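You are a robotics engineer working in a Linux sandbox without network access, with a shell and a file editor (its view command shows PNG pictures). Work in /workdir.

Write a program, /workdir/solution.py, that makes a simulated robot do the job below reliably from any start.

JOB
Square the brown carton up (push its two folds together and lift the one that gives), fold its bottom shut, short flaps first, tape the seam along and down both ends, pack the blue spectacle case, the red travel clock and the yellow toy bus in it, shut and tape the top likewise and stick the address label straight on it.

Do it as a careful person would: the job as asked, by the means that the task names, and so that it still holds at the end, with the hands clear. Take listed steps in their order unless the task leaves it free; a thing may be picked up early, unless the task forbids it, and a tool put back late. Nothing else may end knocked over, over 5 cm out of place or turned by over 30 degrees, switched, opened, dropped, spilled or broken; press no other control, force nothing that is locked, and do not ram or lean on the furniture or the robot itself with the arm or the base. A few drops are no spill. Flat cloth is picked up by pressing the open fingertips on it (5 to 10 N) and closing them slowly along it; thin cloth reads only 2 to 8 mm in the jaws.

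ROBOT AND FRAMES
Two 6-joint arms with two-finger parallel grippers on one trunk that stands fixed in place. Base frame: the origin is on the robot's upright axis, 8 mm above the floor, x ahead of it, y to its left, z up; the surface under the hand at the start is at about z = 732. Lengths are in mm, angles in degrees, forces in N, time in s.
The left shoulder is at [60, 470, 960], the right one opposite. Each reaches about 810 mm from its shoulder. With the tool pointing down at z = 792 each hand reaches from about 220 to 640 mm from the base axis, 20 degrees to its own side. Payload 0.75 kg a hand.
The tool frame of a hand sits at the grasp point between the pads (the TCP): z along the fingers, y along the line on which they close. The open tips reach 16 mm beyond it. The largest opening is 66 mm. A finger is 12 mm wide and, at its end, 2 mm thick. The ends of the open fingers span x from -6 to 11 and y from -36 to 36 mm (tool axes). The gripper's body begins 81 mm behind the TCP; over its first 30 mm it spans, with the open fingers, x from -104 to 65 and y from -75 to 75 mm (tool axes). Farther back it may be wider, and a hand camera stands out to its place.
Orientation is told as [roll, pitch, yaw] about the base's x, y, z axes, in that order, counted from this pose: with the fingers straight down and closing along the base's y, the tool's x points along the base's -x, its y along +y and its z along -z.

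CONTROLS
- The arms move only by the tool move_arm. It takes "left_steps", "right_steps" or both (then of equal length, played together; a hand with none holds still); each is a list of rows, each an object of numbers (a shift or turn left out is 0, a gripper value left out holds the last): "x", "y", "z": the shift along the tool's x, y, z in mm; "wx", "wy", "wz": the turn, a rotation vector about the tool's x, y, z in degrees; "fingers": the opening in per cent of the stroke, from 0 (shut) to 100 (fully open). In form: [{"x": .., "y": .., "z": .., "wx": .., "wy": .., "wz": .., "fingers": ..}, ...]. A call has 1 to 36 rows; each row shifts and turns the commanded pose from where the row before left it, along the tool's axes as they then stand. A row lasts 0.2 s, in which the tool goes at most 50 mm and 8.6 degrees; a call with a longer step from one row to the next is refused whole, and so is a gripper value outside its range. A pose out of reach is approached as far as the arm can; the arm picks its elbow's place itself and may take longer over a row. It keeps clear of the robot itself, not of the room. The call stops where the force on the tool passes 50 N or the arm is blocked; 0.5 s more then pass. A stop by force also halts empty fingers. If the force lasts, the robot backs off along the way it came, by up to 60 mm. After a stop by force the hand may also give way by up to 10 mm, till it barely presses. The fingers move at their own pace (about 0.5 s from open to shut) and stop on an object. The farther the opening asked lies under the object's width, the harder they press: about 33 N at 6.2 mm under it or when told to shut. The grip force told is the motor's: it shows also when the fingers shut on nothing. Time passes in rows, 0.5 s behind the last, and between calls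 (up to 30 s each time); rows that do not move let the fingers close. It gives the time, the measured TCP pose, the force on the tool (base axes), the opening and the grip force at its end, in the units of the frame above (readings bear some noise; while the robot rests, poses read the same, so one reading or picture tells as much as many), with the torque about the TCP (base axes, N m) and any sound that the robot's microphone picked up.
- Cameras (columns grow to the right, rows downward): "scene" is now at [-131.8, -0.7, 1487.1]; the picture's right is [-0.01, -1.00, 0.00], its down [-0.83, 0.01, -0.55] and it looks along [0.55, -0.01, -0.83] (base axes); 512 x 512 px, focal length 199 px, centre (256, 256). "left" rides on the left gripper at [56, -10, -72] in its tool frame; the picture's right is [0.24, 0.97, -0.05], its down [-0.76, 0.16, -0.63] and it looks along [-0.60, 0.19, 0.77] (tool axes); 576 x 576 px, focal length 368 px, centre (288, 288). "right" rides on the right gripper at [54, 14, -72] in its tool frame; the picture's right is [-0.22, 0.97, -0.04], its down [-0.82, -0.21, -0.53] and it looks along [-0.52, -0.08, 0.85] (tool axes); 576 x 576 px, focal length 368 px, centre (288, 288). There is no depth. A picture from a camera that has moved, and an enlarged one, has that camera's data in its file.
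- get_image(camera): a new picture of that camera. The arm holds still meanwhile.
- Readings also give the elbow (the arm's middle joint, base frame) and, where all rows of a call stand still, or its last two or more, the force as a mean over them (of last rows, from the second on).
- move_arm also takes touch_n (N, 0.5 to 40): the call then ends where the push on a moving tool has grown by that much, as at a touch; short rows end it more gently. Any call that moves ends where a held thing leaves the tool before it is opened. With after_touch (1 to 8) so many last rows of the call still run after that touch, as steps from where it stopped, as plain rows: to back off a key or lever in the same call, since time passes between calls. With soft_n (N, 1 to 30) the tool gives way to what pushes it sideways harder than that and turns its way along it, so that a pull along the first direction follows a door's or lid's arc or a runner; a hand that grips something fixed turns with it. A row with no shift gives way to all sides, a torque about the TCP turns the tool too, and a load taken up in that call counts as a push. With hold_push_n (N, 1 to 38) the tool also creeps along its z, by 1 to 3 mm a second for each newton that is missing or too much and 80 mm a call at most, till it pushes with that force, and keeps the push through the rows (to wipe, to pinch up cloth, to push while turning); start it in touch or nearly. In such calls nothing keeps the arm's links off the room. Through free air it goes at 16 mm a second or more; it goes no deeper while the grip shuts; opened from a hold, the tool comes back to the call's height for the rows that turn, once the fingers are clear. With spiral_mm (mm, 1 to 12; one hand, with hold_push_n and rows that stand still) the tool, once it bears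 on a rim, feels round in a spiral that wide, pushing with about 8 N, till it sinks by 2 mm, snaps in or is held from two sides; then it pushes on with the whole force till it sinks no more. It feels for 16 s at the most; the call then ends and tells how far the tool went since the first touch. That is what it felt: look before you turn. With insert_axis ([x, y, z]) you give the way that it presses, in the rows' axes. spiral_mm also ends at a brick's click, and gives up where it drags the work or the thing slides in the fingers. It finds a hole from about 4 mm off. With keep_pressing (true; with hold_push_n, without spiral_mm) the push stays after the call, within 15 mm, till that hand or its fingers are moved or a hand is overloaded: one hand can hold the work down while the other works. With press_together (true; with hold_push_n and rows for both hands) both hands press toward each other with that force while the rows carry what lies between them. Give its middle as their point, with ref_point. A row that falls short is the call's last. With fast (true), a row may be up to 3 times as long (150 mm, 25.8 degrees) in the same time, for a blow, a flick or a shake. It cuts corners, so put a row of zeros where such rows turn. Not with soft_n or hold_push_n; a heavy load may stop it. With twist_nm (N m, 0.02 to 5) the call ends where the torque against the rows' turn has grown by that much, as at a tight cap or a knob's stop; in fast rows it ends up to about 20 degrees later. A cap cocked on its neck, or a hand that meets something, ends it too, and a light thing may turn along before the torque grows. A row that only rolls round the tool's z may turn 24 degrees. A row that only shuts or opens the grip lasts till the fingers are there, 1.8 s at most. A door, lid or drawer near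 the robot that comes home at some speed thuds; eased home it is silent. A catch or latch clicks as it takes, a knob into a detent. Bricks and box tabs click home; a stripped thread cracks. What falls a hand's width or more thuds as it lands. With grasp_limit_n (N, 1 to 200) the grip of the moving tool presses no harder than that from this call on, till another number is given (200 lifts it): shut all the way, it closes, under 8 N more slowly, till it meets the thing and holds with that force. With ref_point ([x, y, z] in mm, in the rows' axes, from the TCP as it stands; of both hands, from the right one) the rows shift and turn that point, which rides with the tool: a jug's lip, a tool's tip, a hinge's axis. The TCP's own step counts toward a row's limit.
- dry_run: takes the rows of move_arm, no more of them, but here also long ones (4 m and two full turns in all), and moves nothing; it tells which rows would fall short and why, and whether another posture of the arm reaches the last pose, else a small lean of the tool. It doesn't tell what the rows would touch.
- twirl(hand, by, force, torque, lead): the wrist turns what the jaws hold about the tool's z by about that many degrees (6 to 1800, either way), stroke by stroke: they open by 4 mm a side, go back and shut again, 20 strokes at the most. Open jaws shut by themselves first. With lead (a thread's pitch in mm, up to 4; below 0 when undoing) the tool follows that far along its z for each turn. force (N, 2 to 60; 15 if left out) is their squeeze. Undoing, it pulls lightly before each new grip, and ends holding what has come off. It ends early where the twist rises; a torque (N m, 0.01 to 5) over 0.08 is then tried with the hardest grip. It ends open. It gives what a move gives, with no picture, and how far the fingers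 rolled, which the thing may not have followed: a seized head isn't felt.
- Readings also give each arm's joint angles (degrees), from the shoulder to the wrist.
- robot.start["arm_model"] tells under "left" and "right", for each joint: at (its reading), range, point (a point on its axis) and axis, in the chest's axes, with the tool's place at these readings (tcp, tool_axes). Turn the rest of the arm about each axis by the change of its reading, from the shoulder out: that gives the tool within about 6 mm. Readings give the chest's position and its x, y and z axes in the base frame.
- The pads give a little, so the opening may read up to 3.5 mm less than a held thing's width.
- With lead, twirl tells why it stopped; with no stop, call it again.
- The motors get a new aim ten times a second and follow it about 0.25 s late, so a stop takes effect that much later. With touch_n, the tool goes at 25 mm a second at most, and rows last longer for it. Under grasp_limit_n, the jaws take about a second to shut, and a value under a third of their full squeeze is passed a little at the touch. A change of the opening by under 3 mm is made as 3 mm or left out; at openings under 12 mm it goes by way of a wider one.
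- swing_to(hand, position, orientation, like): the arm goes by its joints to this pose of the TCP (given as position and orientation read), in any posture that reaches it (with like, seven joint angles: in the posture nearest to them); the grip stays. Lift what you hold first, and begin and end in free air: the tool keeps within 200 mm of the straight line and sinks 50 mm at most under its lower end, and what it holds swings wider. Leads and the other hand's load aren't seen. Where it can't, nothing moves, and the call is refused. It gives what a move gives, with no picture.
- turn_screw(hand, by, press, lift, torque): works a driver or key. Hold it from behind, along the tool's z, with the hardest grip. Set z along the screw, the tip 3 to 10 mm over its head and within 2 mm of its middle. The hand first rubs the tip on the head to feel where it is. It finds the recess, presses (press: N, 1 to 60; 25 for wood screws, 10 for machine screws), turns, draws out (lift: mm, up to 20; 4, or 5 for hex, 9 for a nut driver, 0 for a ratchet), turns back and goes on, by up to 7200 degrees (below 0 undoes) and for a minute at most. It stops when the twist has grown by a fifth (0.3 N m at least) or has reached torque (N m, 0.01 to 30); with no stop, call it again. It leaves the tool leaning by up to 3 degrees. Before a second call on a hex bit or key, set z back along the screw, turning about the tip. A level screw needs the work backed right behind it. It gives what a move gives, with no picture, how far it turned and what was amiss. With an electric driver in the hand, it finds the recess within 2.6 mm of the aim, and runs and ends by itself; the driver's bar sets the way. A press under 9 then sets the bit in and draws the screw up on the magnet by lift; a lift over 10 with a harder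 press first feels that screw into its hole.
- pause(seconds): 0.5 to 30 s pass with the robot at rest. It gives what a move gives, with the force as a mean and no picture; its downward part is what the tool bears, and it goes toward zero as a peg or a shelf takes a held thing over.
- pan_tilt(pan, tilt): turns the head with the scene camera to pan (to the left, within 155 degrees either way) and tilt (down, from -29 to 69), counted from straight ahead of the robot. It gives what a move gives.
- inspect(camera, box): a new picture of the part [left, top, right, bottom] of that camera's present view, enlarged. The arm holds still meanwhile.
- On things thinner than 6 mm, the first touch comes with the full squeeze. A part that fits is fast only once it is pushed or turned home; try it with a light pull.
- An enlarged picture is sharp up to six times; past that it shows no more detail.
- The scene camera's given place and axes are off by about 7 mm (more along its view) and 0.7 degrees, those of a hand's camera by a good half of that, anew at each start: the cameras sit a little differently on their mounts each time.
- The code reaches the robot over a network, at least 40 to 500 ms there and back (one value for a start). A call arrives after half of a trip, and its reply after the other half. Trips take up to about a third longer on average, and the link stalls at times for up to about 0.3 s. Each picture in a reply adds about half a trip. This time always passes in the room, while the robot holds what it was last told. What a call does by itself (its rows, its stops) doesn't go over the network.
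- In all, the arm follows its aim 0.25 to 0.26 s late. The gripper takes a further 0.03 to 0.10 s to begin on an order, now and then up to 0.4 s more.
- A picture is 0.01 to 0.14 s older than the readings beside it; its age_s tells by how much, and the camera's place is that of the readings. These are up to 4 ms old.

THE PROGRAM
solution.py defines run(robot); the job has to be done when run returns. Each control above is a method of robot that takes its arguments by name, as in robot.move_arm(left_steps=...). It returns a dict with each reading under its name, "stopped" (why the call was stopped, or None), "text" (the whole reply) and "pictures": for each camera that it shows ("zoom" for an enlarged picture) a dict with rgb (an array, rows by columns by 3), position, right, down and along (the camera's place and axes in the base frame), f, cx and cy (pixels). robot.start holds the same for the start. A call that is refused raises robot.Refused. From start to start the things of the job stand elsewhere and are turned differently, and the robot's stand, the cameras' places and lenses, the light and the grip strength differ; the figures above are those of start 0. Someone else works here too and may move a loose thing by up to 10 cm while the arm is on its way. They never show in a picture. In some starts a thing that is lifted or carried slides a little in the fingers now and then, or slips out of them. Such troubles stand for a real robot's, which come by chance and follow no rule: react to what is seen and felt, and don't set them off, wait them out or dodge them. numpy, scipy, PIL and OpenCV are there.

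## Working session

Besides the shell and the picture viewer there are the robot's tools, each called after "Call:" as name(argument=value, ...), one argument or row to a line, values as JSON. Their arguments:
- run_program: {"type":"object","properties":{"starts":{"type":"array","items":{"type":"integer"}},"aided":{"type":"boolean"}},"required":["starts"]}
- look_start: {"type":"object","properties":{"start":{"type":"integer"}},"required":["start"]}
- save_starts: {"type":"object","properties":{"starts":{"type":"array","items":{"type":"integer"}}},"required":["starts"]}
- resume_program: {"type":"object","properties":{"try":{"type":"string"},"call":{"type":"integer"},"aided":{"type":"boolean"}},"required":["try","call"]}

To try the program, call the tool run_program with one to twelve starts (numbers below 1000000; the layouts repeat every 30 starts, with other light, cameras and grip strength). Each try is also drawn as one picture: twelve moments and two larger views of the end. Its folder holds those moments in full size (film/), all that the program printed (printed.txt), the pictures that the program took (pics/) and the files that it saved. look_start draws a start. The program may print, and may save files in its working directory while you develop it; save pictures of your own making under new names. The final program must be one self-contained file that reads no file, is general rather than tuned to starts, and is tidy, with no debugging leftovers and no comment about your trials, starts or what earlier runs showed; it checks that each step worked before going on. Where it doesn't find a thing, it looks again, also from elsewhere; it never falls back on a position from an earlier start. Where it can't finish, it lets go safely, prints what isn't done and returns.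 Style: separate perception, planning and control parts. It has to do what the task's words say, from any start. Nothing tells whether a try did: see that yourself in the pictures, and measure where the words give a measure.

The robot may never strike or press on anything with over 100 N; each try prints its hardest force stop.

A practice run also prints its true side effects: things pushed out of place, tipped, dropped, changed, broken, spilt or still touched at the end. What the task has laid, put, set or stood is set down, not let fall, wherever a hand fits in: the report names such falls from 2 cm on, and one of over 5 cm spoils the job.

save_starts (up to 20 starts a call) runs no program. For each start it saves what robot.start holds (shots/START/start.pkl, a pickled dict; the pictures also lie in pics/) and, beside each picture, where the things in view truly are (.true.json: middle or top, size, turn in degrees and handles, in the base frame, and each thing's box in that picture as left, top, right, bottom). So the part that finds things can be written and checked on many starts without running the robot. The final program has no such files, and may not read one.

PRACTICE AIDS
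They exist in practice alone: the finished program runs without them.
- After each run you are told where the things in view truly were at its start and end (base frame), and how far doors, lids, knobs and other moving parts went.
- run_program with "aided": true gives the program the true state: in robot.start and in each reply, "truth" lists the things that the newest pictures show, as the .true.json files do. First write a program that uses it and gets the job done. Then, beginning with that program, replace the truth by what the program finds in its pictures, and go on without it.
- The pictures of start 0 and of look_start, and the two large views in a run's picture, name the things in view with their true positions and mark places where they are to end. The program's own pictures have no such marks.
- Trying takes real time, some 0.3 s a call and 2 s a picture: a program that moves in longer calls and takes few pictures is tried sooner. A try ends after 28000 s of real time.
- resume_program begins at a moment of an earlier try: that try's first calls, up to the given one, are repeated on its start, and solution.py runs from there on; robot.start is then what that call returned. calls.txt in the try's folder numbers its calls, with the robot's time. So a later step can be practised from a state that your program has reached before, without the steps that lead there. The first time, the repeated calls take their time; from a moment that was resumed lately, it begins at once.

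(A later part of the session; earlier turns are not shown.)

```bash
cd /workdir; wc -l src/*.py; cat src/q_job.py
```

```text
   164 src/a_geom.py
   177 src/b_robot.py
   178 src/c_picture.py
   179 src/d_match.py
   181 src/e_things.py
   141 src/f_carton.py
   225 src/g_scene.py
   139 src/h_plan.py
   241 src/i_plan_steps.py
   368 src/j_plan_flaps.py
   128 src/k_plan_pack.py
    80 src/l_plan_gun.py
   173 src/m_control.py
   293 src/n_hands.py
   131 src/o_gun.py
   132 src/p_job.py
   231 src/q_job.py
   205 src/r_job.py
    44 src/y_main.py
    94 src/z_dev.py
  3504 total
class Folding(Squaring):
    """Standing the tube up, and bending its flaps."""

    def look_over(self, guess, **latitude):
        """Find the carton with both hands out of the way."""
        self.scene.carton = guess
        self.park(*SIDES)
        return self.find_carton(guess, **latitude)

    def carry_by_flap(self):
        """Lift the open tube by a flap and stand it, that flap on top, where it can be worked on."""
        def slacks(site, boxes):
            yield from closing_slacks(scene, site._replace(corner=90.0), boxes)
            yield plan_lift_by_flap(carton, site.base, boxes).slack

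        scene, carton = self.scene, self.scene.carton
        site = self.clear_site([carton._replace(base=base, lying=False) for base in sites(scene.table)], slacks)
        near, grasp, lifted, above, down = plan_lift_by_flap(carton, site.base, scene.boxes()).needed
        self.travel('right', near, 50)
        self.check_unmoved(self.find_carton(carton).tube, carton.tube)
        self.rig.move(step=10, right=grasp)
        self.grasp('right', Carton, Load.held_by(down, [site.box], CARTON_WEIGHT), BOARD)
        self.rig.move(step=15, right=lifted)
        self.check_hold('right')
        self.travel('right', above)
        self.set_down('right', down, 21)
        self.release('right', 40)
        self.withdraw('right', 60)
        if self.look_over(site, shear=20, bend=15, shapes=site.tumbled()).lying:
            raise Mishap('the carton has fallen over')

    @persistent
    def stand_up(self):
        if self.look_over(self.scene.carton, shear=20, shapes=self.scene.carton.tumbled()).lying:
            self.carry_by_flap()

    def squeeze(self, holds, force=0.0, step=14, off=0.0):
        goals = {side: [hold.goal(side, force, off) for hold in holds] for side in SIDES}
        if not self.rig.move(step=step, turn=5, **goals):
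            raise Mishap('the hands were stopped at the carton')
        if force and sum(arm.shortfall @ unit(arm.push) for arm in self.arms.values()) < -20:
            raise Mishap('the hands have missed or lost the carton')

    def carry(self, site):
        """Take the carton between both hands, let it hang from them and set it down on a site."""
        carton = self.scene.carton
        first, *between, last = plan_carrying(carton, site, self.scene.boxes()).needed
        self.travel_both({side: first.raised(50).goal(side, off=18) for side in SIDES})
        self.check_unmoved(self.find_carton(carton, shear=0).base, carton.base)
        for force, off, step in ((0, 18, 14), (0, 0, 6), (SQUEEZE, 0, 5)):
            self.squeeze([first], force, step, off)
        self.squeeze(between[:1], SQUEEZE, step=5)
        if carton.lying != site.lying:
            PEEP(self)
            for _ in range(3):
                self.squeeze([between[0].twisted(angle) for angle in (9, -9, 0)], SQUEEZE)
                PEEP(self)
        self.squeeze(between[1:], SQUEEZE, step=10)
        PEEP(self)
        for height in range(15, -12, -5):
            self.squeeze([last.raised(height)], SQUEEZE, step=4)
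            if max(arm.shortfall[2] for arm in self.arms.values()) < -3:
                break
        self.scene.carton = site
        self.squeeze([last.raised(height + 3)], step=6)
        self.squeeze([last, last.raised(50)], off=18)
        self.look_over(site, bend=15, shapes=site.tumbled() if carton.lying or site.lying else ())

    def tow(self, site):
        """Slide the standing carton to a site by one of its flaps."""
        carton = self.scene.carton
        side, (near, pinch, *along, away) = plan_towing(carton, site, self.scene.boxes()).needed
        self.park(OTHER[side])
        self.travel(side, near, 40)
        self.check_unmoved(self.find_carton(carton, shear=0).base, carton.base)
        self.rig.move(step=10, **{side: pinch})
        self.grasp(side, Carton, NO_LOAD, BOARD)
        self.rig.move(step=8, turn=3, **{side: [pose.shifted(4 * UP) for pose in along]})
        self.scene.carton = site
        self.release(side, 40)
        self.rig.move(step=12, **{side: away})
        self.look_over(site, bend=30)

    def bring_to_site(self, options, needs):
        """Have the carton stand at the first of some options at which needs(scene, carton, boxes) are met."""
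        def slacks(site, boxes):
            yield from needs(self.scene, site, boxes)
            if site is not carton:
                yield 2 * (plan_towing(carton, site, boxes) or plan_carrying(carton, site, boxes)).slack

        carton = self.scene.carton
        site = self.clear_site(options, slacks)
        if site is not carton:
            bring = self.tow if plan_towing(carton, site, self.scene.boxes()) else self.carry
            bring(site)

    def has_room(self, needs, but=()):
        return least(functools.partial(needs, self.scene, boxes=self.scene.boxes(but)))(self.scene.carton) > 0

    def settle(self, needs):
        """The carton, carried elsewhere if some needs are met there but not where it stands.

        While both its ends are open, it would fold up between the hands."""
        with contextlib.suppress(Cramped):
            for _ in range(3):
                carton = self.scene.carton
                if not carton.lying and self.has_room(needs):
                    break
                if max(carton.under, *carton.flaps) < 30:
                    self.carry_by_flap()
                else:
                    options = [carton._replace(base=base, lying=False) for base in sites(self.scene.table)]
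                    self.bring_to_site([carton] * (not carton.lying) + options, needs)
        return self.scene.carton

    def push_through(self, ways):
        """Lead both hands through their goals; at a jam they go back.

        One that trails pushes harder, and one that holds the carton down follows where it gives."""
        efforts, given = dict.fromkeys(SIDES, 1.0), dict.fromkeys(SIDES, 0.0)
        for index in range(1, len(ways['left'])):
            for side, arm in self.arms.items():
                holds = max(arm.push[2], ways[side][index].push[2]) <= -HOLD
                given[side] = holds * np.clip(given[side] + arm.shortfall[2], 0, 16)
            goals = {side: way[index]._replace(pose=way[index].pose.shifted(-given[side] * UP))
                     for side, way in ways.items()}
            for _ in range(4):
                moved = self.rig.move(step=9, **{side: goal._replace(push=efforts[side] * goal.push)
                                                 for side, goal in goals.items()})
                trails = {side: max(np.dot([unit(goal.push), -UP], self.arms[side].shortfall))
                          for side, goal in goals.items() if goal.push.any() and goal.push[2] > -HOLD}
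                slow = [side for side, trail in trails.items() if trail > 9 and efforts[side] < 2.1
                        and abs(unit(goals[side].push)[2]) < 0.98]
                if not (moved and slow):
                    break
                efforts.update({side: efforts[side] + 0.3 for side in slow})
            if not moved or max(trails.values(), default=0) > 24:
                self.rig.move(step=9, **{side: way[:max(index - 1, 1)][::-1] for side, way in ways.items()})
                return False
        return True

    def bend_flaps(self, planner, needs, rests, pinches=None):
        """Carry out a stroke of both hands, whose last two goals lead away again; gives the angles of the flaps.

        `rests` tells at what angles it should leave which flaps."""
        def all_needs(scene, carton, boxes):
            yield from needs(scene, carton, boxes)
            yield planner(carton, boxes).slack

        carton = self.scene.carton if planner(self.scene.carton, self.scene.boxes()) else self.settle(all_needs)
        ways = planner(carton, self.scene.boxes()).needed
        self.travel_both({side: way[0] for side, way in ways.items()})
        self.check_unmoved(self.find_carton(carton, shear=0).base, carton.base)
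        flaps = carton.flaps
        if self.push_through({side: way[:-2] for side, way in ways.items()}):
            flaps = vec(*[rests.get(k, angle) for k, angle in enumerate(flaps)])
            if pinches:
                self.rig.grip(**pinches)
                self.rig.grip(**dict.fromkeys(pinches, WIDEST))
            self.rig.move(step=12, **{side: way[-2:] for side, way in ways.items()})
        self.scene.carton = carton._replace(flaps=np.min([carton.flaps, flaps, np.zeros(4)], 0))
        self.park(*SIDES)
        return self.find_carton(carton._replace(flaps=flaps, corner=89.0), bend=100).flaps[list(rests)]

    def fold_singly(self):
        """Push in the short flaps that stand, where their forces would not balance each other."""
        for side, k in SHORT_FLAPS.items():
            if self.scene.carton.flaps[k] < 35:
                self.bend_flaps(functools.partial(plan_one_short_flap, side=side), closing_slacks, {k: HALF_SHUT})

    @persistent
    def pinch_short_flaps(self, pinches):
        """Fold both flaps in and pinch one or both far past square, so that they stay down."""
        rests = {k: 90 if side in pinches else max(self.scene.carton.flaps[k], HALF_SHUT)
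                 for side, k in SHORT_FLAPS.items()}
        angles = self.bend_flaps(functools.partial(plan_short_flaps, pinching=pinches), closing_slacks, rests, pinches)
        if angles.min() < 35:
            self.fold_singly()
            raise Mishap('a short flap did not go in')
        return angles

    def fold_short_flaps(self):
        """The bottom's must not rise inside. Of the top's, only one can be pinched past what is packed."""
        if self.scene.carton.corner < 70:
            self.fold_singly()
        for attempt, allowed in enumerate((1, 3, 5, 8, 11, 16)):
            carton = self.scene.carton
            if carton.under:
                lacking = 90 - self.pinch_short_flaps({'right' if attempt % 3 == 2 else 'left': 8 if attempt else 11}).max()
            else:
                pinches = {side: 14 if 45 < carton.flaps[k] < 86 else 19 for side, k in SHORT_FLAPS.items()}
                lacking = np.maximum(90 - self.pinch_short_flaps(pinches), 0).sum() - 6
            if lacking < allowed:
                return
        raise Trouble('the short flaps do not stay down')

    @persistent
    def fold_long_flaps(self):
        """False if they jam against the short ones."""
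        carton = self.scene.carton
        holder = min(SIDES, key=lambda side: carton.flaps[SHORT_FLAPS[side]])
        planner = functools.partial(plan_first_long_flap, holder=holder)
        if carton.under and max(carton.flaps[[FRONT, BACK]]) < 28 and planner(carton, self.scene.boxes()):
            if self.bend_flaps(planner, closing_slacks, {LONG_FLAPS[OTHER[holder]]: FOLDED}).max() < 28:
                return False
        angles = self.bend_flaps(plan_long_flaps, closing_slacks, {FRONT: FOLDED, BACK: FOLDED})
        if angles.min() < 34 and angles.max() > 20:
            raise Mishap('the long flaps do not stay in')
        return angles.max() > 20

    @persistent
    def fold_shut(self):
        self.fold_short_flaps()
        if not self.fold_long_flaps():
            raise Mishap('the long flaps jam')

    @persistent
    def spread_flaps(self):
        if self.bend_flaps(plan_spreading, filling_slacks, {FRONT: SPREAD, BACK: SPREAD}).max() > SPREAD + 11:
            raise Mishap('the long flaps do not stay apart')

    @persistent
    def turn_over(self):
        """Lay the carton on its side, and then stand it on its taped end."""
        carton = self.look_over(self.scene.carton, shapes=self.scene.carton.tumbled())
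        if not carton.under:
            self.bring_to_site([shape for base in sites(self.scene.table)
                                for shape in carton._replace(base=base).tumbled() if shape.lying], site_slacks)
        if not self.scene.carton.under or self.settle(filling_slacks).lying or not self.scene.carton.under:
            raise Mishap('the carton has not come round')
```

```bash
cd /workdir; cat src/j_plan_flaps.py
```

```text
# ======================================================================================
# Planning: folding, taping and carrying
# ======================================================================================

SHORT_FLAPS = {'left': LEFT, 'right': RIGHT}
LONG_FLAPS = {'left': BACK, 'right': FRONT}
PINCH_DEPTH = 27.0
TOWARD_FOLD = {'left': 40, 'right': 20}
HOLD = 19.0                         # the force with which a hand holds the carton down
HALF_SHUT = 58.0                    # where a short flap rests that has been pushed in but not pinched
SPREAD, FOLDED = -38.0, 47.0        # where the long flaps rest for packing, and once they have been folded down


def inward(frame, side):
    """The heading from a hand's end of the carton to its middle."""
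    return frame.yaw + 90 - 90 * SIDES[side]


class Flap:
    """One free flap of the standing carton, to be bent inward (sense 1) or outward (-1) by a fingertip.

    The fingertip is so far along the hinge from its middle."""

    def __init__(self, carton, k, sense, along=0.0):
        self.hinge = carton._replace(corner=90).hinge(k) @ upright(along, 0, 0, 0)
        self.rest, self.sense = carton.flaps[k], sense
        self.length, self.radius = (LENGTH, 46.0) if k in (FRONT, BACK) else (WIDTH, 37.0)

    def spot(self, angle, off=0.0):
        """Where the fingertip touches the flap at some angle, or stands off it."""
        return self.hinge.at(rot_x(-angle) @ (0, -BOARD / 2 - self.sense * (BOARD + off), self.radius))

    def push(self, angle):
        """The force that holds it there. The crease is elastic at first and then yields."""
        moment = np.clip(0.049 * self.sense * (angle - self.rest), 0, max(0.31 + 0.018 * self.sense * angle, 0))
        return self.hinge.R @ rot_x(-angle) @ EY * self.sense * moment * self.length / self.radius

    def stroke(self, angles):
        """Spots and pushes that come down beside the flap and bend it through some angles.

        A flap that leans against the stroke is first carried upright by its edge."""
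        leaning = max(-self.sense * self.rest, 0)
        out, low = 25 + FLAP * sin(leaning), FLAP * cos(leaning) - 26
        way = [((out, 70 if self.sense > 0 and leaning < 10 else 100), NO_PUSH), ((out, low), NO_PUSH),
               ((out - 12, low + 2), NO_PUSH), ((14, self.radius), self.push(0))]
        return ([(self.hinge.at((0, -self.sense * beside, height)), push) for (beside, height), push in way]
                + [(self.spot(angle), self.push(angle)) for angle in angles])


def over_short_flap(carton, side):
    """Tool axes with the jaws closing along the seam."""
    return [tool_axes(inward(carton.base, side), lean, SIDES[side] * roll)
            for lean, roll in around((14, 20, 8, 26), (-90, 90))]


def over_long_flap(carton, side, leans, cants):
    """Tool axes that lean in from a hand's end of the carton, and a little from its side."""
    return [carton.base.R @ rot_x(-SIDES[side] * cant) @ tool_axes(90 - 90 * SIDES[side], lean)
            for lean, cant in around(leans, cants)]


def plan_short_flaps(carton, boxes, pinching=SIDES):
    """Each hand folds its short flap in with one finger. One that is to pinch it ends astride of flap and wall.

    The open tube has sprung back askew, which would wedge the flaps: the fingers drag it square along its diagonal."""
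    def ways(side):
        flap, pinches = Flap(carton, SHORT_FLAPS[side], 1, askew * TOWARD_FOLD[side]), side in pinching
        depth, widths = PINCH_DEPTH if pinches else 4, pinches * np.array([0] * 5 + [45] + [WIDEST] * 7)
        spots, drag = flap.stroke((25, 50, 70, 85, 102 if askew else 92)), askew * flap.hinge.R @ (-6, 5, 0)
        spots[-3:] = [(spot, push + drag) for spot, push in spots[-3:]]
        spots += [(flap.hinge.at((-10 * askew, inside, height)), -down * UP) for inside, height, down in
                  ((37, -depth, 6), (34, -depth, 6), (42, 0, 0), (42, 80, 0))]
        for axes in over_short_flap(carton, side):
            closing = axes[:, 1] * np.sign(axes[:, 1] @ flap.hinge.R[:, 1])
            yield [Goal(tip_pose(spot - closing * width / 2 - 6 * axes[:, 0], axes), width, push)
                   for (spot, push), width in zip(spots, widths)]

    askew = not carton.under
    return choose_ways(ways, boxes)


def plan_one_short_flap(carton, boxes, side):
    """One hand folds its short flap in, while the other backs the far wall."""
    plan, other = plan_short_flaps(carton, boxes, ()), OTHER[side]
    if plan:
        start, hinge = plan.option[other][0], Flap(carton, SHORT_FLAPS[other], 1).hinge
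        beside, against = (Goal(tip_pose(hinge.at((0, -out, -12)), start.pose.R), 0) for out in (25, BOARD + 2))
        backing = [against._replace(push=goal.push * (-1, -1, 0)) for goal in plan.option[side][2:-2]]
        plan.option[other] = [start, beside, *backing, beside, start]
    return plan


def long_strokes(carton, side, along=0.0):
    """Ways in which a hand can fold its long flap down, pushing it so far along the seam from its middle."""
    flap = Flap(carton, LONG_FLAPS[side], 1, along)
    spots = flap.stroke((15, 30, 45, 60, 75, 92)) + [(flap.spot(55, 6), NO_PUSH), (flap.spot(65, 70), NO_PUSH)]
    for axes in over_long_flap(carton, side, (35, 40, 28), (12, 22)):
        yield [Goal(tip_pose(spot, axes), 0, push) for spot, push in spots]


def in_turn(plan, carton, holder):
    """A plan in which one hand goes first, and then holds the carton down against the other's push."""
    if not plan:
        return plan
    first, second = plan.option[holder], plan.option[OTHER[holder]]
    hold = first[-3]._replace(push=carton.base.R @ (0, -2 * SIDES[holder], -HOLD))
    return plan._replace(option={holder: first[:-2] + [hold] * (len(second) - 3) + first[-2:],
                                 OTHER[holder]: second[:1] * (len(first) - 3) + second})


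def plan_long_flaps(carton, boxes):
    """The hands push the long flaps down from opposite sides, so that the carton stays where it is."""
    plan = choose_ways(functools.partial(long_strokes, carton), boxes, 0)
    ahead = carton.flaps[BACK] - carton.flaps[FRONT]
    return in_turn(plan, carton, 'left' if ahead > 0 else 'right') if abs(ahead) > 20 else plan


def plan_first_long_flap(carton, boxes, holder):
    """One hand keeps its short flap down, which would jam the long ones, while the other folds its long flap.

    The holder's fingers lie so flat that they bear on the end wall, which holds the carton in place."""
    def ways(side):
        if side == holder:
            for lean in (56, 50, 62, 44):
                above, down = pressing(carton.rim.at((-84 * sign, 34 * sign, (lean - 70) / 2)),
                                       tool_axes(inward(carton.base, side), lean), 26, -8 * UP, 95)
                yield [above, down, down._replace(push=NO_PUSH), above]
        else:
            for along in (60, 40, 20, 0):
                yield from long_strokes(carton, side, -along)

    sign = SIDES[holder]
    return in_turn(choose_ways(ways, boxes, 26), carton, holder)


def plan_spreading(carton, boxes):
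    """The hands bend the long flaps outward, to make room for a hand between them."""
    def ways(side):
        flap = Flap(carton, LONG_FLAPS[side], -1)
        back = [(flap.spot(SPREAD + 8), NO_PUSH), (flap.hinge.at((0, 0, 100)), NO_PUSH)]
        for axes in over_long_flap(carton, side, (28, 32, 22), (8, 14)):
            yield [Goal(tip_pose(spot, axes), 0, push) for spot, push in flap.stroke((-25, -50, -72)) + back]

    return choose_ways(ways, boxes, 0)


def pressing(spot, axes, width, push, height=60):
    return [Goal(tip_pose(spot + height * UP, axes), width), Goal(tip_pose(spot, axes), width, push)]


def plan_seam_hold(carton, boxes):
    """The left hand presses both long flaps down, with a finger on either side of the seam."""
    spot, push = carton.rim.at((-45, 0, BOARD)), carton.base.R @ (1, 0, -15)
    return Room('left', boxes).choose(pressing(spot, tool_axes(carton.base.yaw, lean), WIDEST, push, 85)
                                      for lean in (34, 40, 28))


def plan_side_hold(carton, boxes):
    """The left hand steadies the carton from beside the seam, clear of the gun."""
    spot, push = carton.rim.at((-20, 50, BOARD)), carton.base.R @ (-2, -1.5, -18)
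    return Room('left', boxes, 0).choose(pressing(spot, tool_axes(carton.base.yaw - turn, lean, -90), 0, push, 30)
                                         for turn, lean in around((60, 75), (42, 50)))


GUN_WEIGHT, CARTON_WEIGHT, ITEM_WEIGHT = 4.7, 1.0, 0.8
GUN_LEANS = (38, 35)    # of the fingers on the handle, for the wrist to follow the whole seam
DROOPED = 58            # the lean at which the handle meets the hand, if the grip is too weak for the gun's weight


def gun_grasp(lean=GUN_LEANS[0]):
    """The tool in the gun's frame."""
    return Pose(GUN_GRIP, tool_axes(0, lean, 180))


def gun_load(grasp):
    boxes = Thing(GUN, upright(0, 0, 0, 0), np.ones(3), 0).boxes()
    return Load.held_by(grasp, boxes, GUN_WEIGHT, ROLLER)


class Track(namedtuple('Track', 'x z normal pitch off', defaults=[0.0])):
    """A point of the tape's way in the carton's rim frame, the tilt of the surface there and that of the gun.

    The roller presses on the point, or stands off it by so much."""

    FORCES = {90: 7.0, 0: 11.0, -90: 9.0}
    GIVE = 4.0      # of carton and jaws under these forces

    def gun(self, carton):
        axes = rot_y(self.pitch) @ np.column_stack([-UP, EX, -EY])
        roller = vec(self.x, 0, self.z) + (ROLLER_RADIUS + self.off) * rot_y(self.normal) @ UP
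        return carton.rim @ Pose(roller - axes @ ROLLER, axes)

    def inward(self, carton):
        return -carton.rim.R @ rot_y(self.normal) @ UP

    def goal(self, carton, seat, effort=1.0):
        """The goal for the right hand, given the tool's pose in the gun's frame."""
        force = 0.0 if self.off else effort * self.FORCES[self.normal]
        return Goal(self.gun(carton) @ seat, None, force * self.inward(carton))

    def sunk(self, carton, gun):
        """How much deeper than it can be the roller seems to be, for a pose that the gun is thought to have."""
        return (gun.at(ROLLER) - self.gun(carton).at(ROLLER)) @ self.inward(carton) - self.GIVE

    def felt(self, carton, gun):
        """That pose put right. At an end wall, the gun has most likely turned in the jaws."""
        if self.normal:
            lever = gun.R @ np.cross(UP, ROLLER - GUN_GRIP) @ self.inward(carton)
            turn = -0.7 * np.degrees(self.sunk(carton, gun) / lever)
            gun = gun @ upright(*GUN_GRIP, turn) @ upright(*-GUN_GRIP, 0)
        return gun.shifted(-self.sunk(carton, gun) * self.inward(carton))


BESIDE_RIGHT_END = Track(END, -10, 90, 6, 45)
ONTO_RIGHT_END = [Track(END, -56, 90, 6, off) for off in (30, 8)]
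# The tape's way, in stretches that are each long enough for the tape to be heard coming off the roll.
UP_AND_OVER = [[Track(END, -56, 90, 6), Track(END, -39, 90, 6)],
               [Track(END, -39, 90, 6), Track(END, -10, 90, 6)],
               [Track(END, 24, 90, 6), Track(END - 13, BOARD, 0, 3, 7), Track(END - 13, BOARD, 0, 3), Track(60, BOARD, 0, 1)],
               [Track(60, BOARD, 0, 1), Track(15, BOARD, 0, 0)]]
ON_AND_DOWN = [[Track(15, BOARD, 0, 0), Track(-35, BOARD, 0, -14)],
               [Track(-35, BOARD, 0, -14), Track(-85, BOARD, 0, -30)],
               [Track(-END - 20, BOARD, 0, -44), Track(-END, -14, -90, -52), Track(-END, -33, -90, -52)],
               [Track(-END, -33, -90, -52), Track(-END, -58, -90, -52)]]
CUTS = [Track(-END, -58, -90, pitch) for pitch in (-34, -26)]      # tilted back, the gun sets its blade on the tape
BACK_OVER = [Track(-END, -54, -90, -36, 16), Track(-END, 15, -90, -34, 20), Track(-END - 15, BOARD, 0, -26, 35),
             Track(0, BOARD, 0, 0, 30), Track(END + 45, BOARD, 0, 6, 20)]


def taping_slack(carton, boxes, seat):
    ends = [stretch[-1] for stretch in UP_AND_OVER + ON_AND_DOWN]
    tracks = [ONTO_RIGHT_END[0], UP_AND_OVER[0][0], *ends, CUTS[-1], *BACK_OVER[:3]]
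    return Room('right', boxes, 26, gun_load(seat)).slack([track.goal(carton, seat) for track in tracks])


def plan_gun_halt(scene, seat):
    """A pose in the open between the carton and the gun's place, with the hand upright and the roller low."""
    room = Room('right', scene.boxes(but=[GUN]) + [scene.carton.box, scene.top()], 26, gun_load(seat))
    axes = rot_z(-90) @ rot_y(GUN_LEANS[0])
    return room.choose((scene.carton.base @ Pose(vec(END + x, y, 60) - axes @ ROLLER, axes) @ seat
                        for x, y in around((110, 150, 190), (-110, -70, -30))), 25)


def plan_end_view(carton, boxes):
    """A pose from which the right hand's camera sees the end wall that the head's camera cannot."""
    return Room('right', boxes).choose(tip_pose(carton.rim.at((END + off, 0, 25)), tool_axes(carton.base.yaw + 180, lean))
                                       for off, lean in around((70, 45), (25, 35)))


def site_slacks(scene, carton, boxes):
    """What has to hold for the carton to be set down at a new place, and taken up again.

    At need, one corner may jut out a little."""
    if carton.base is not scene.carton.base:
        points = carton.outline()
        yield scene.edge_distance(points[points[:, 2] < carton.base.p[2] + 10]).min() / 50 + 0.7
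        yield Blocks(boxes).gaps(points).min() / 18 - 0.2
        yield scene.overhang.distance(points).min() / 40
    yield (1 if carton.lying else 2) * plan_squeeze(pivots(carton, carton._replace(lying=False))[:1], boxes).slack


def taping_slacks(scene, carton, boxes):
    """What has to hold for the carton to be taped where it stands, and taken away after that."""
    yield from site_slacks(scene, carton, boxes)
    yield taping_slack(carton, boxes, gun_grasp())
    if scene.gun_droops or carton.base is not scene.carton.base:
        yield 2 * taping_slack(carton, boxes, gun_grasp(DROOPED))
    yield plan_seam_hold(carton, boxes).slack
    yield plan_side_hold(carton, boxes).slack


def closing_slacks(scene, carton, boxes):
    """The same for it to be folded shut first."""
    yield from taping_slacks(scene, carton, boxes)
    yield plan_short_flaps(carton, boxes).slack
    yield plan_long_flaps(carton, boxes).slack


def plan_towing(carton, site, boxes):
    """The hand, and its poses, that nears a long flap, pinches it and slides the carton to a site by it."""
    def way(side, k, turn, roll):
        flap = carton.base.inverse() @ carton.hinge(k) @ Pose(np.zeros(3), rot_x(-carton.flaps[k]))
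        axes = tool_axes(0, 0, roll) @ rot_y(turn)
        beyond, pinch = (flap @ tip_pose((0, -BOARD / 2, height), axes) for height in (FLAP + 25, 34))
        return side, [carton.base @ beyond, *[base @ pinch for base in bases], site.base @ beyond]

    bases = [carton.base.toward(site.base, share) for share in np.linspace(0, 1, 5)]
    gaps = np.array([Blocks(boxes).gaps(carton._replace(base=base).outline()) for base in bases])
    if carton.lying or site.lying or (gaps < np.minimum(gaps[0] - 3, 8)).any():
        return Choice(None, 0.0)
    ways = (way(side, k, turn, roll) for turn in either_way(30, 15) for side in SIDES for k in (FRONT, BACK)
            for roll in (0, 180) if carton.flaps[k] < 60)
    return best_of(ways, lambda option: Room(option[0], boxes, 40).slack(option[1]))


SQUEEZE = 14.0
SHUT_TIP = np.vstack([finger_hull(0, side, 0) for side in (-1, 1)])


class Squeeze(namedtuple('Squeeze', 'frame axes')):
    """The carton pinched at its end walls between a corner of each hand's shut fingers, about which it can swing.

    The frame is level and midway between the hands, and `axes` are those of each tool in it."""

    def goal(self, side, force=0.0, off=0.0):
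        sign, axes = SIDES[side], self.axes[side]
        corner = max(SHUT_TIP @ axes.T, key=lambda point: sign * point[0])
        push = force * (sign * self.frame.R[:, 0] + 0.07 * UP)
        return Goal(self.frame @ Pose(-sign * (END + off) * EX - corner, axes), 0, push)

    def raised(self, height):
        return self._replace(frame=self.frame.shifted(height * UP))

    def twisted(self, angle):
        """With the hands turned against each other, so that their friction does not keep the carton from swinging."""
        return self._replace(axes={side: rot_x(SIDES[side] * angle) @ axes for side, axes in self.axes.items()})


@functools.lru_cache(maxsize=None)
def squeezing_axes(side):
    """The ways to turn a hand so that only the outer corner of one fingertip meets the swinging carton."""
    def is_clear(axes):
        points = Squeeze(upright(0, 0, 0, 0), {side: axes}).goal(side).pose.at(hand_points(0))
        radii = np.hypot(points[:, 1], points[:, 2])
        return abs(axes[0, 1]) > 0.55 and ((-SIDES[side] * points[:, 0] > END + 0.1 * radii - 1) | (radii > 150)).all()

    options = around((-20, 20, -40, 0, 40, -30, 30), (55, 48, 63, 71), (0, 180, 45, -45, 135, -135, 90, -90))
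    return list(filter(is_clear, (tool_axes(90 - 90 * SIDES[side] + turn, lean, roll) for turn, lean, roll in options)))


def pivots(carton, site):
    """The frame at which the carton is pinched so that it hangs as it is to rest on a site, and that frame there."""
    first, last = (upright(*shape.middle, wrap(shape.base.yaw + 45, 180) - 45) for shape in (carton, site))
    before, after = (shape.tube.R[:, 2] @ frame.R[:, 1] for shape, frame in ((carton, first), (site, last)))
    if site.lying:
        return first @ upright(0, 40 * after, -10, 0), last @ upright(0, 10 * after, 40, 0)
    return first @ upright(0, 32 * before, 32 * (not carton.lying), 0), last @ upright(0, 0, 32, 0)


def plan_squeeze(frames, boxes):
    """The holds at some frames, for hands that come down to the first and rise from the last."""
    def way(side, axes):
        holds = [Squeeze(frame, {side: axes}) for frame in frames]
        coming, going = ([hold.raised(height).goal(side, off=18) for height in (50, 0)] for hold in (holds[0], holds[-1]))
        return coming + [hold.goal(side) for hold in holds] + going[::-1] * (len(holds) > 1)

    chosen, slack = {}, 1.0
    for side in SIDES:
        room = Room(side, boxes, 0)
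        choice = best_of(squeezing_axes(side), lambda axes: room.slack(way(side, axes)))
        if not choice:
            return choice
        chosen[side], slack = choice.option, min(slack, choice.slack)
    return Choice([Squeeze(frame, chosen) for frame in frames], slack)


def plan_carrying(carton, site, boxes):
    """The holds through which the hands take the carton to a site. There it may rest on a face next to its present one."""
    ends, blocks = pivots(carton, site), Blocks(boxes)
    swing = 8 if carton.lying == site.lying else 40
    hanging = np.vstack([ends[1].local(site.outline()) @ rot_x(angle) for angle in (-swing, 0, swing)])
    for clearance in (18, 70, 110):
        level = site.base.p[2] + clearance - hanging[:, 2].min()
        up, over = (frame.shifted((level - frame.p[2]) * UP) for frame in ends)
        between = [up.toward(over, share) for share in np.linspace(0, 1, int(up.gap(over)[0] / 50) + 2)]
        if min(blocks.gaps(frame.at(hanging)).min() for frame in between) > 12:
            return plan_squeeze([ends[0], *between, ends[1]], boxes)
    return Choice(None, 0.0)
```

```bash
cd /workdir; cat src/f_carton.py; cat src/g_scene.py
```

```text
# ======================================================================================
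# Perception: the carton
# ======================================================================================

LENGTH, WIDTH, DEPTH, FLAP, BOARD = 210.0, 140.0, 101.0, 70.0, 3.5
FRONT, RIGHT, BACK, LEFT = range(4)
HALF_WALLS = [vec(LENGTH / 2, 0, DEPTH / 2), vec(WIDTH / 2, 0, DEPTH / 2 - BOARD)] * 2
END, SIDE = LENGTH / 2 + BOARD, WIDTH / 2 + BOARD
TAPE_WIDTH = 48.0
FLAT = 2.0      # the angle at the folds of a flat carton


class Carton(namedtuple('Carton', 'base lying corner flaps under')):
    """The carton's place and shape.

    `base` is on the table with x along the long walls, from left to right: under the left fold while
    the carton lies, else under its middle. `corner` is the angle between the front and the left wall.
    `flaps` tells how far inward each flap at the free end is bent, `under` the same for the other end."""

    @classmethod
    def flat(cls, base):
        return cls(base, True, FLAT, np.zeros(4), 0.0)

    @classmethod
    def standing(cls, base, under, flaps=0.0):
        return cls(base, False, 90.0, np.zeros(4) + flaps, under)

    @property
    def across(self):
        return vec(cos(self.corner), sin(self.corner), 0)

    @property
    def tube(self):
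        """The frame in the middle of the walls: y toward the back wall, z toward the free end."""
        if self.lying:
            fold = self.base @ Pose(BOARD * UP, rot_x(90))
            return Pose(fold.at(LENGTH / 2 * EX + WIDTH / 2 * self.across), fold.R)
        return self.base.shifted((DEPTH / 2 + (BOARD if self.under else FLAP)) * UP)

    @property
    def rim(self):
        """The frame between the hinges of the long flaps at the free end."""
        return self.tube @ upright(0, 0, DEPTH / 2, 0)

    def wall(self, k):
        """The frame in the middle of a wall's inner face: y inward, z toward the free end."""
        is_long = k in (FRONT, BACK)
        wall = upright(*(-WIDTH / 2 * self.across), 0) if is_long else upright(LENGTH / 2, 0, 0, self.corner)
        return self.tube @ upright(0, 0, 0, 180 * (k in (BACK, LEFT))) @ wall

    def hinge(self, k):
        return self.wall(k) @ upright(0, 0, HALF_WALLS[k][2], 0)

    def panels(self):
        """For each wall: itself, its free flap and its other flap."""
        panels = []
        for k, (angle, half) in enumerate(zip(self.flaps, HALF_WALLS)):
            wall, side = self.wall(k), half[0] - 3
            panels += [Box(wall, -half - BOARD * EY, half),
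                       Box(wall @ Pose(half * UP, rot_x(-angle)), vec(-side, -BOARD, 0), vec(side, 0, FLAP)),
                       Box(wall @ Pose(-half * UP, rot_x(self.under)), vec(-side, -BOARD, -FLAP), vec(side, 0, 0))]
        return panels

    def solids(self):
        return [panel.corners() for panel in self.panels()]

    @property
    def box(self):
        corners = self.base.local(np.vstack(self.solids()))
        return Box(self.base, corners.min(0), corners.max(0))

    @property
    def middle(self):
        return self.tube.p

    def outline(self):
        """Points along the edges of the board."""
        return self.base.at(carton_outline(self.lying, round(self.corner), tuple(np.round(self.flaps)), self.under))

    @property
    def shut(self):
        return self.flaps.min() > 85

    def lines(self, picture, spacing=14):
        """The edges that the camera can see: of the board or, on a shut carton, of its outline and the tape."""
        panels = self.panels()
        if self.shut:
            tape = self.rim.at(box_corners((-END, -TAPE_WIDTH / 2, BOARD), (END, TAPE_WIDTH / 2, BOARD)))
            return Lines.joined([silhouettes(picture, [solid], spacing) for solid in (tape, np.vstack(self.solids()))])
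        sides, top, bottom = [(0, 1), (2, 3), (4, 5), (6, 7)], [(1, 5), (3, 7)], [(0, 4), (2, 6)]
        pairs = itertools.cycle((sides[:3] + top + bottom, sides + top, sides + bottom))
        ends = np.vstack([panel.corners()[np.array(pair)] for panel, pair in zip(panels, pairs)])
        lines = Lines.between(ends[:, 0], ends[:, 1], spacing)
        return lines.where(~Blocks(panels).hide(picture.camera.p, lines.points))

    def tumbled(self):
        """The ways in which the empty carton may come to rest."""
        foot, under = upright(*self.middle[:2], self.base.p[2], self.base.yaw), 90.0 if self.shut else self.under
        standing = Carton(foot, False, 180 - self.corner if self.shut else self.corner, np.zeros(4), under)
        lying = [standing._replace(base=foot @ upright(0, 0, 0, turn) @ upright(-LENGTH / 2, 0, 0, 0), lying=True)
                 for turn in (0, 180)]
        return [standing, *lying, Carton.standing(foot, 0.0, under)] if under else [standing, lying[0]]

    def changed(self, values):
        """The carton shifted in x and y, turned, sheared and with its flaps bent by so much."""
        base = Pose(self.base.p + (*values[:2], 0), rot_z(values[2]) @ self.base.R)
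        return self._replace(base=base, corner=max(self.corner + values[3], FLAT), flaps=self.flaps + values[4:])


@functools.lru_cache(maxsize=None)
def carton_outline(*shape):
    """The points lie closest at the foot, where the corner of a thing could get between them."""
    solids = Carton(upright(0, 0, 0, 0), *shape).solids()
    coarse, fine = (np.vstack([edge_points(solid, spacing) for solid in solids]) for spacing in (40, 6))
    points = np.vstack([fine[fine[:, 2] < 5], coarse])
    points = points[np.argsort(-np.linalg.norm(points - coarse.mean(0), axis=1))]
    return points[np.unique(np.round(points / 12), axis=0, return_index=True)[1]]


def match_carton(edges, guess, reach, turn, shear, bend):
    """The carton that best matches a picture, within so much of a guess."""
    def judge(values, level):
        lines = guess.changed(values).lines(edges.picture)
        return edges.total(lines.counted_once(edges.picture) if bend or guess.lying else lines, level)

    shifts, found = area(np.zeros(3), reach, reach, 7), []
    shears = [change for change in steps(shear, 5) if not change or FLAT - 5 < guess.corner + change < 105]
    for yaw, corner in grid(steps(turn, 4), shears):
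        lines = guess.changed(vec(0, 0, yaw, corner, 0, 0, 0, 0)).lines(edges.picture, 28)
        scores = edges.total(lines.counted_once(edges.picture) if guess.lying else lines, 0, shifts)
        found += [(scores[k], *shifts[k, :2], yaw, corner) for k in np.argsort(-scores)[:3]]
    fits = []
    for start in distinct(found, reach / 10, 3 if bend else 6):
        values = vec(*start, 0, 0, 0, 0)
        for move, angle in zip(np.eye(8)[4:], guess.flaps):
            bends = [change for change in steps(bend, 4) if not change or -50 < angle + change < 104]
            values = max(values + np.outer(bends, move), key=lambda trial: judge(trial, 0))
        fits.append(climb(judge, values, (4, 4, 2, 3 * (shear > 0), *[4 * (bend > 0)] * 4)))
    return guess.changed(max(fits, key=lambda fit: fit[1])[0])


# ======================================================================================
# Perception: the whole scene
# ======================================================================================

ITEMS = (CASE, BUS, CLOCK)
# The parts of the tape's way: their x and their z in the carton's rim frame.
SEAM, LEFT_END, RIGHT_END = (steps(96, 6), [BOARD]), ([-END], range(-50, -3)), ([END], range(-46, -3))


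def tape_contrast(picture, carton, xs, zs):
    """How much warmer the colour is than on the board to either side, at each point of a part of the tape's way."""
    pixels = picture.project(carton.rim.at(grid(xs, zs, (-42, -12, 0, 12, 42))[:, (0, 2, 1)]))
    across = sample(Colours(picture, carton.middle).warmth, pixels).reshape(-1, 5)
    return across[:, 1:4].max(1) - across[:, ::4].max(1)


def shows_tape(picture, carton, part):
    contrast = tape_contrast(picture, carton, *part)
    log('tape', f0(100 * np.percentile(contrast, (0, 50, 100))))
    return np.median(contrast) > 0.15 and contrast.min() > 0.07


class Scene:
    """Where everything was last seen. `view(point, reach)` takes a picture."""

    def __init__(self, calibration, view):
        self.calibration, self.view = calibration, view
        self.things, self.carton = {}, None
        self.taken, self.gun_droops = set(), False

    @property
    def table(self):
        return self.calibration.table

    @property
    def feeder(self):
        return Box(self.things[LABEL].pose, vec(-36, -60, 0), vec(86, 60, FEEDER_HEIGHT))

    @property
    def overhang(self):
        """The label's free end, and the room that it may droop into."""
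        return Box(self.things[LABEL].pose, vec(-58, -38, 48), vec(0, 38, FEEDER_HEIGHT))

    def solids(self, kind):
        """Of the table, only its front edge."""
        if kind is TABLE:
            return [self.things[TABLE].pose.at(grid(TABLE.low[:1], steps(TABLE.high[1], 50), (0, -40)))]
        return self.things[kind].solids() + ([self.feeder.corners()] if kind is LABEL else [])

    def edge_distance(self, points):
        """How far inside the table's edges each point lies."""
        return (TABLE.high - np.abs(self.things[TABLE].pose.local(points)))[..., :2].min(-1)

    def places(self, middle, reach, step):
        places = area(vec(*middle[:2], self.table), reach, reach, step)
        return places[self.edge_distance(places) > 10]

    def fixtures(self):
        """Boxes round all that has to stay where it is, but for the gun."""
        leaflet = self.things[LEAFLET].pose
        board = Box(leaflet @ Pose(np.zeros(3), rot_y(30)), vec(-3, -213, -80), vec(150, 213, 304))
        return [board, self.feeder, self.overhang, ROBOT_PLATE, *ARM_BASES]

    def boxes(self, but=()):
        loose = self.lying(kind for kind in (GUN, *ITEMS) if kind not in but)
        return self.fixtures() + [box for thing in loose for box in thing.boxes()]

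    def imagined(self, carton=None, without=None):
        """The scene with the carton elsewhere, or without an item."""
        scene = copy.copy(self)
        scene.carton, scene.taken = carton or self.carton, self.taken | {without}
        return scene

    def lying(self, kinds):
        """Those of some things that are known to lie on the table."""
        return [self.things[kind] for kind in kinds if kind in self.things and kind not in self.taken]

    def top(self, lowered=0.0):
        return Box(upright(0, 0, self.table - lowered, 0), vec(-2e3, -2e3, -500), vec(2e3, 2e3, 0))

    def survey(self):
        """Find what is on the table; gives the name of the first thing that is missing, but for the items."""
        def find(finder, kind, places):
            thing = self._masked(finder, kind).find(kind, places)
            self.things.update({kind: thing} if thing else {})
            return thing

        self.things, self.carton, ahead = {}, None, vec(480, -170, self.table)
        whole = Finder(self.view(ahead, 860), ahead)
        whole.edges.ignore(grown(whole.picture.hidden, 8))
        for kind, offset, reach in ((LEAFLET, (160, -130, 0), (200, 380)), (TABLE, (80, -10, 0), (170, 320))):
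            if not find(whole, kind, area(ahead + offset, *reach, 8)):
                return kind.name
        left, right = (Finder(self.view(point, reach), point) for point, reach in
                       zip(self.things[TABLE].pose.at([(-130, 330, 0), (-130, -200, 0)]), (400, 460)))
        for finder, kind in ((left, LABEL), (left, CASE), (left, CLOCK), (left, BUS), (right, GUN)):
            if not find(finder, kind, self.places(finder.near, 440, 6)) and kind not in ITEMS:
                return kind.name
        edges = self._masked(right, Carton).edges
        edges.ignore_grain()
        self.carton = match_carton(edges, Carton.flat(upright(*right.near + (-30, 250, 0), -90)), 280, 60, 0, 0)
        return None if edges.quality(self.carton.lines(edges.picture))[0] > 0.17 else 'carton'

    def _masked(self, finder, sought):
        """A finder that is blind to the things that could be taken for the one sought."""
        others = set(self.things) - self.taken - {sought, sought not in ITEMS and TABLE, sought is GUN and LEAFLET}
        finder.ignore([solid for other in others for solid in self.solids(other)])
        finder.ignore(self.carton.solids() if self.carton else [])
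        return finder

    def is_gone(self, kind):
        """Whether a thing's outline is missing where the hand leaves it in view."""
        thing = self.things[kind]
        finder = self._masked(Finder(self.view(thing.middle, 130 + 0.4 * thing.size[0]), thing.middle), kind)
        quality, length = finder.edges.quality(thing.lines(finder.picture))
        log('there', round(quality, 2), round(length))
        return length > 40 and quality < 0.18

    def find_in(self, picture, kind, near, reach):
        """Find a thing in a picture, within some mm of a point."""
        finder, places = self._masked(Finder(picture, near), kind), self.places(near, reach, 5)
        found = [finder.find(each, places) for each in (GUNS if kind is GUN else [kind])]
        log('fits', [each and round(each.score, 2) for each in found])
        thing = max(filter(None, found), key=lambda each: each.score, default=None)
        if thing:
            old, alike = self.things.get(kind, thing), {CLOCK: 90, CASE: 180, BUS: 180}.get(kind, 360)
            yaw = old.pose.yaw + wrap(thing.pose.yaw - old.pose.yaw, alike)
            self.things[kind] = thing = thing._replace(pose=upright(*thing.pose.p, yaw))
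        log('found', kind.name, thing and (f0(thing.middle), round(thing.pose.yaw), round(thing.score, 2)))
        return thing

    def suppose_under(self, kind, point):
        """Take a thing to have fallen from a point."""
        if kind in self.things:
            thing = self.things[kind]
            self.things[kind] = thing._replace(pose=thing.pose.shifted((point - thing.middle) * (1, 1, 0)))

    def look_for(self, kind):
        """Find a thing again: near where it was, else farther off and then in a closer picture."""
        def look(reach):
            old = self.things[kind]
            return self.find_in(self.view(old.middle, reach + 0.4 * old.size[0]), kind, old.middle, reach)

        was, found = self.things[kind], look(130)
        if found and norm(found.middle - was.middle) < 90:
            return found
        found = (look(320) or found) and (look(60) or kind not in ITEMS and self.things[kind])
        self.things[kind] = found or was
        return found

    def look_at_gun(self, guess):
        """The pose of the gun in the hand, where it can turn about the jaws and slide between them."""
        def build(v):
            turned = guess @ Pose(GUN_GRIP + v[:3], from_rotvec(v[3:])) @ upright(*-GUN_GRIP, 0)
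            return Thing(GUN.face, turned, np.ones(3), 0)

        def judge(v, level):
            return finder.score(build(v), level) - ((v / (90, 20, 60, 20, 400, 60)) ** 2).sum()

        middle = guess.at((200, 0, 30))
        finder = Finder(self.view(middle, 230), middle)
        starts = [(judge(v, 0), *v) for v in grid(steps(10, 10), [0], steps(6, 6), [0], steps(48, 3), steps(6, 6))]
        values, score = max((climb(judge, start, (4, 3, 4, 3, 3, 2)) for start in distinct(starts, 3, 8)),
                            key=lambda fit: fit[1])
        log('gun', f1(values), round(score, 2))
        return build(values).pose if score > 0.6 else None

    def _paper(self, picture, near):
        """The mask of what shows of the leaflet, whose drawings of cartons are not to be taken for the real one."""
        scale, leaflet = picture.scale(near), picture.cover(self.things[LEAFLET].solids())
        return grown(grown(leaflet & (Colours(picture, near).pale > 0.7), 40 * scale), -46 * scale)

    def _is_carton(self, edges, carton, guess):
        """A shut carton shows few edges. They will do if it is just where it is expected, or if its tape shows."""
        quality, length = edges.quality(carton.lines(edges.picture))
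        expected = np.all(np.less(carton.base.gap(guess.base), (12, 6)))
        possible = Blocks(self.fixtures()).gaps(carton.outline()).min() > -20
        known = carton.shut and (expected or np.median(tape_contrast(edges.picture, carton, *SEAM)) > 0.2)
        return possible and quality > (0.05 if known else 0.17) and length > 450

    def look_at_carton(self, guess, shear=10, bend=0, shapes=()):
        """Find the carton near a guess, else farther from it; of several possible shapes, the one that fits best."""
        for reach, turn in ((119, 32), (252, 64)):
            picture = self.view(guess.middle, 160 + reach)
            edges = Edges(picture, guess.middle)
            edges.ignore(self._paper(picture, guess.middle))
            edges.ignore_grain()
            fits = sorted((match_carton(edges, shape, reach, turn, shear, 0) for shape in shapes),
                          key=lambda fit: -edges.total(fit.lines(picture).counted_once(picture), 1))
            for fit in fits[:2] or [guess]:
                carton = match_carton(edges, fit, reach, turn, shear, 0 if fit.shut else bend)
                if self._is_carton(edges, carton, guess):
                    self.carton = carton
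                    return carton
        return None

    def seam_is_taped(self):
        """Whether there is tape along the seam and down the left end."""
        picture = self.view(self.carton.middle, 180)
        return all(shows_tape(picture, self.carton, part) for part in (SEAM, LEFT_END))

    def is_packed(self, kind):
        """Whether an item was last over the open carton, and its colour shows inside."""
        carton = self.carton
        if carton.box.distance(self.things[kind].middle) > 30:
            return False
        picture = self.view(carton.middle, 180)
        colours = Colours(picture, carton.middle)
        inside = picture.project(carton.base.at(grid(steps(100, 3), steps(66, 3), (50,))))
        walls = picture.project(np.vstack([carton.hinge(k).at(grid(steps(50, 10), [0], (-30, -20, -10))) for k in range(4)]))
        board = np.percentile(sample(colours.yellowness, walls), 80)
        shown = {CASE: sample(colours.blue, inside) > 0.3, CLOCK: sample(colours.red, inside) > 0.9,
                 BUS: sample(colours.yellowness, inside) > board + 0.27}
        log('packed', [int(v.sum()) for v in shown.values()])
        return shown[kind].sum() > 35

    def look_at_label(self, guess):
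        """The label's pose on the carton's top, or None. It is told by the part that no fingers hold up."""
        flat_part = Kind(LABEL.name, [grid((-15, LABEL_LENGTH / 2), (-LABEL_WIDTH / 2, LABEL_WIDTH / 2), (0,))],
                         {'pale': grid((-5, 20, 50), (-32, 32), (0,))}, guess.yaw + steps(40, 8), 0.7)
        label = Finder(self.view(guess.p, 180), guess.p).find(flat_part, area(guess.at((21, 0, 0)), 45, 45, 5))
        log('label', label and (f1(guess.local(label.pose.p)), round(label.pose.yaw - guess.yaw, 1), round(label.score, 2)))
        return label and label.pose
```

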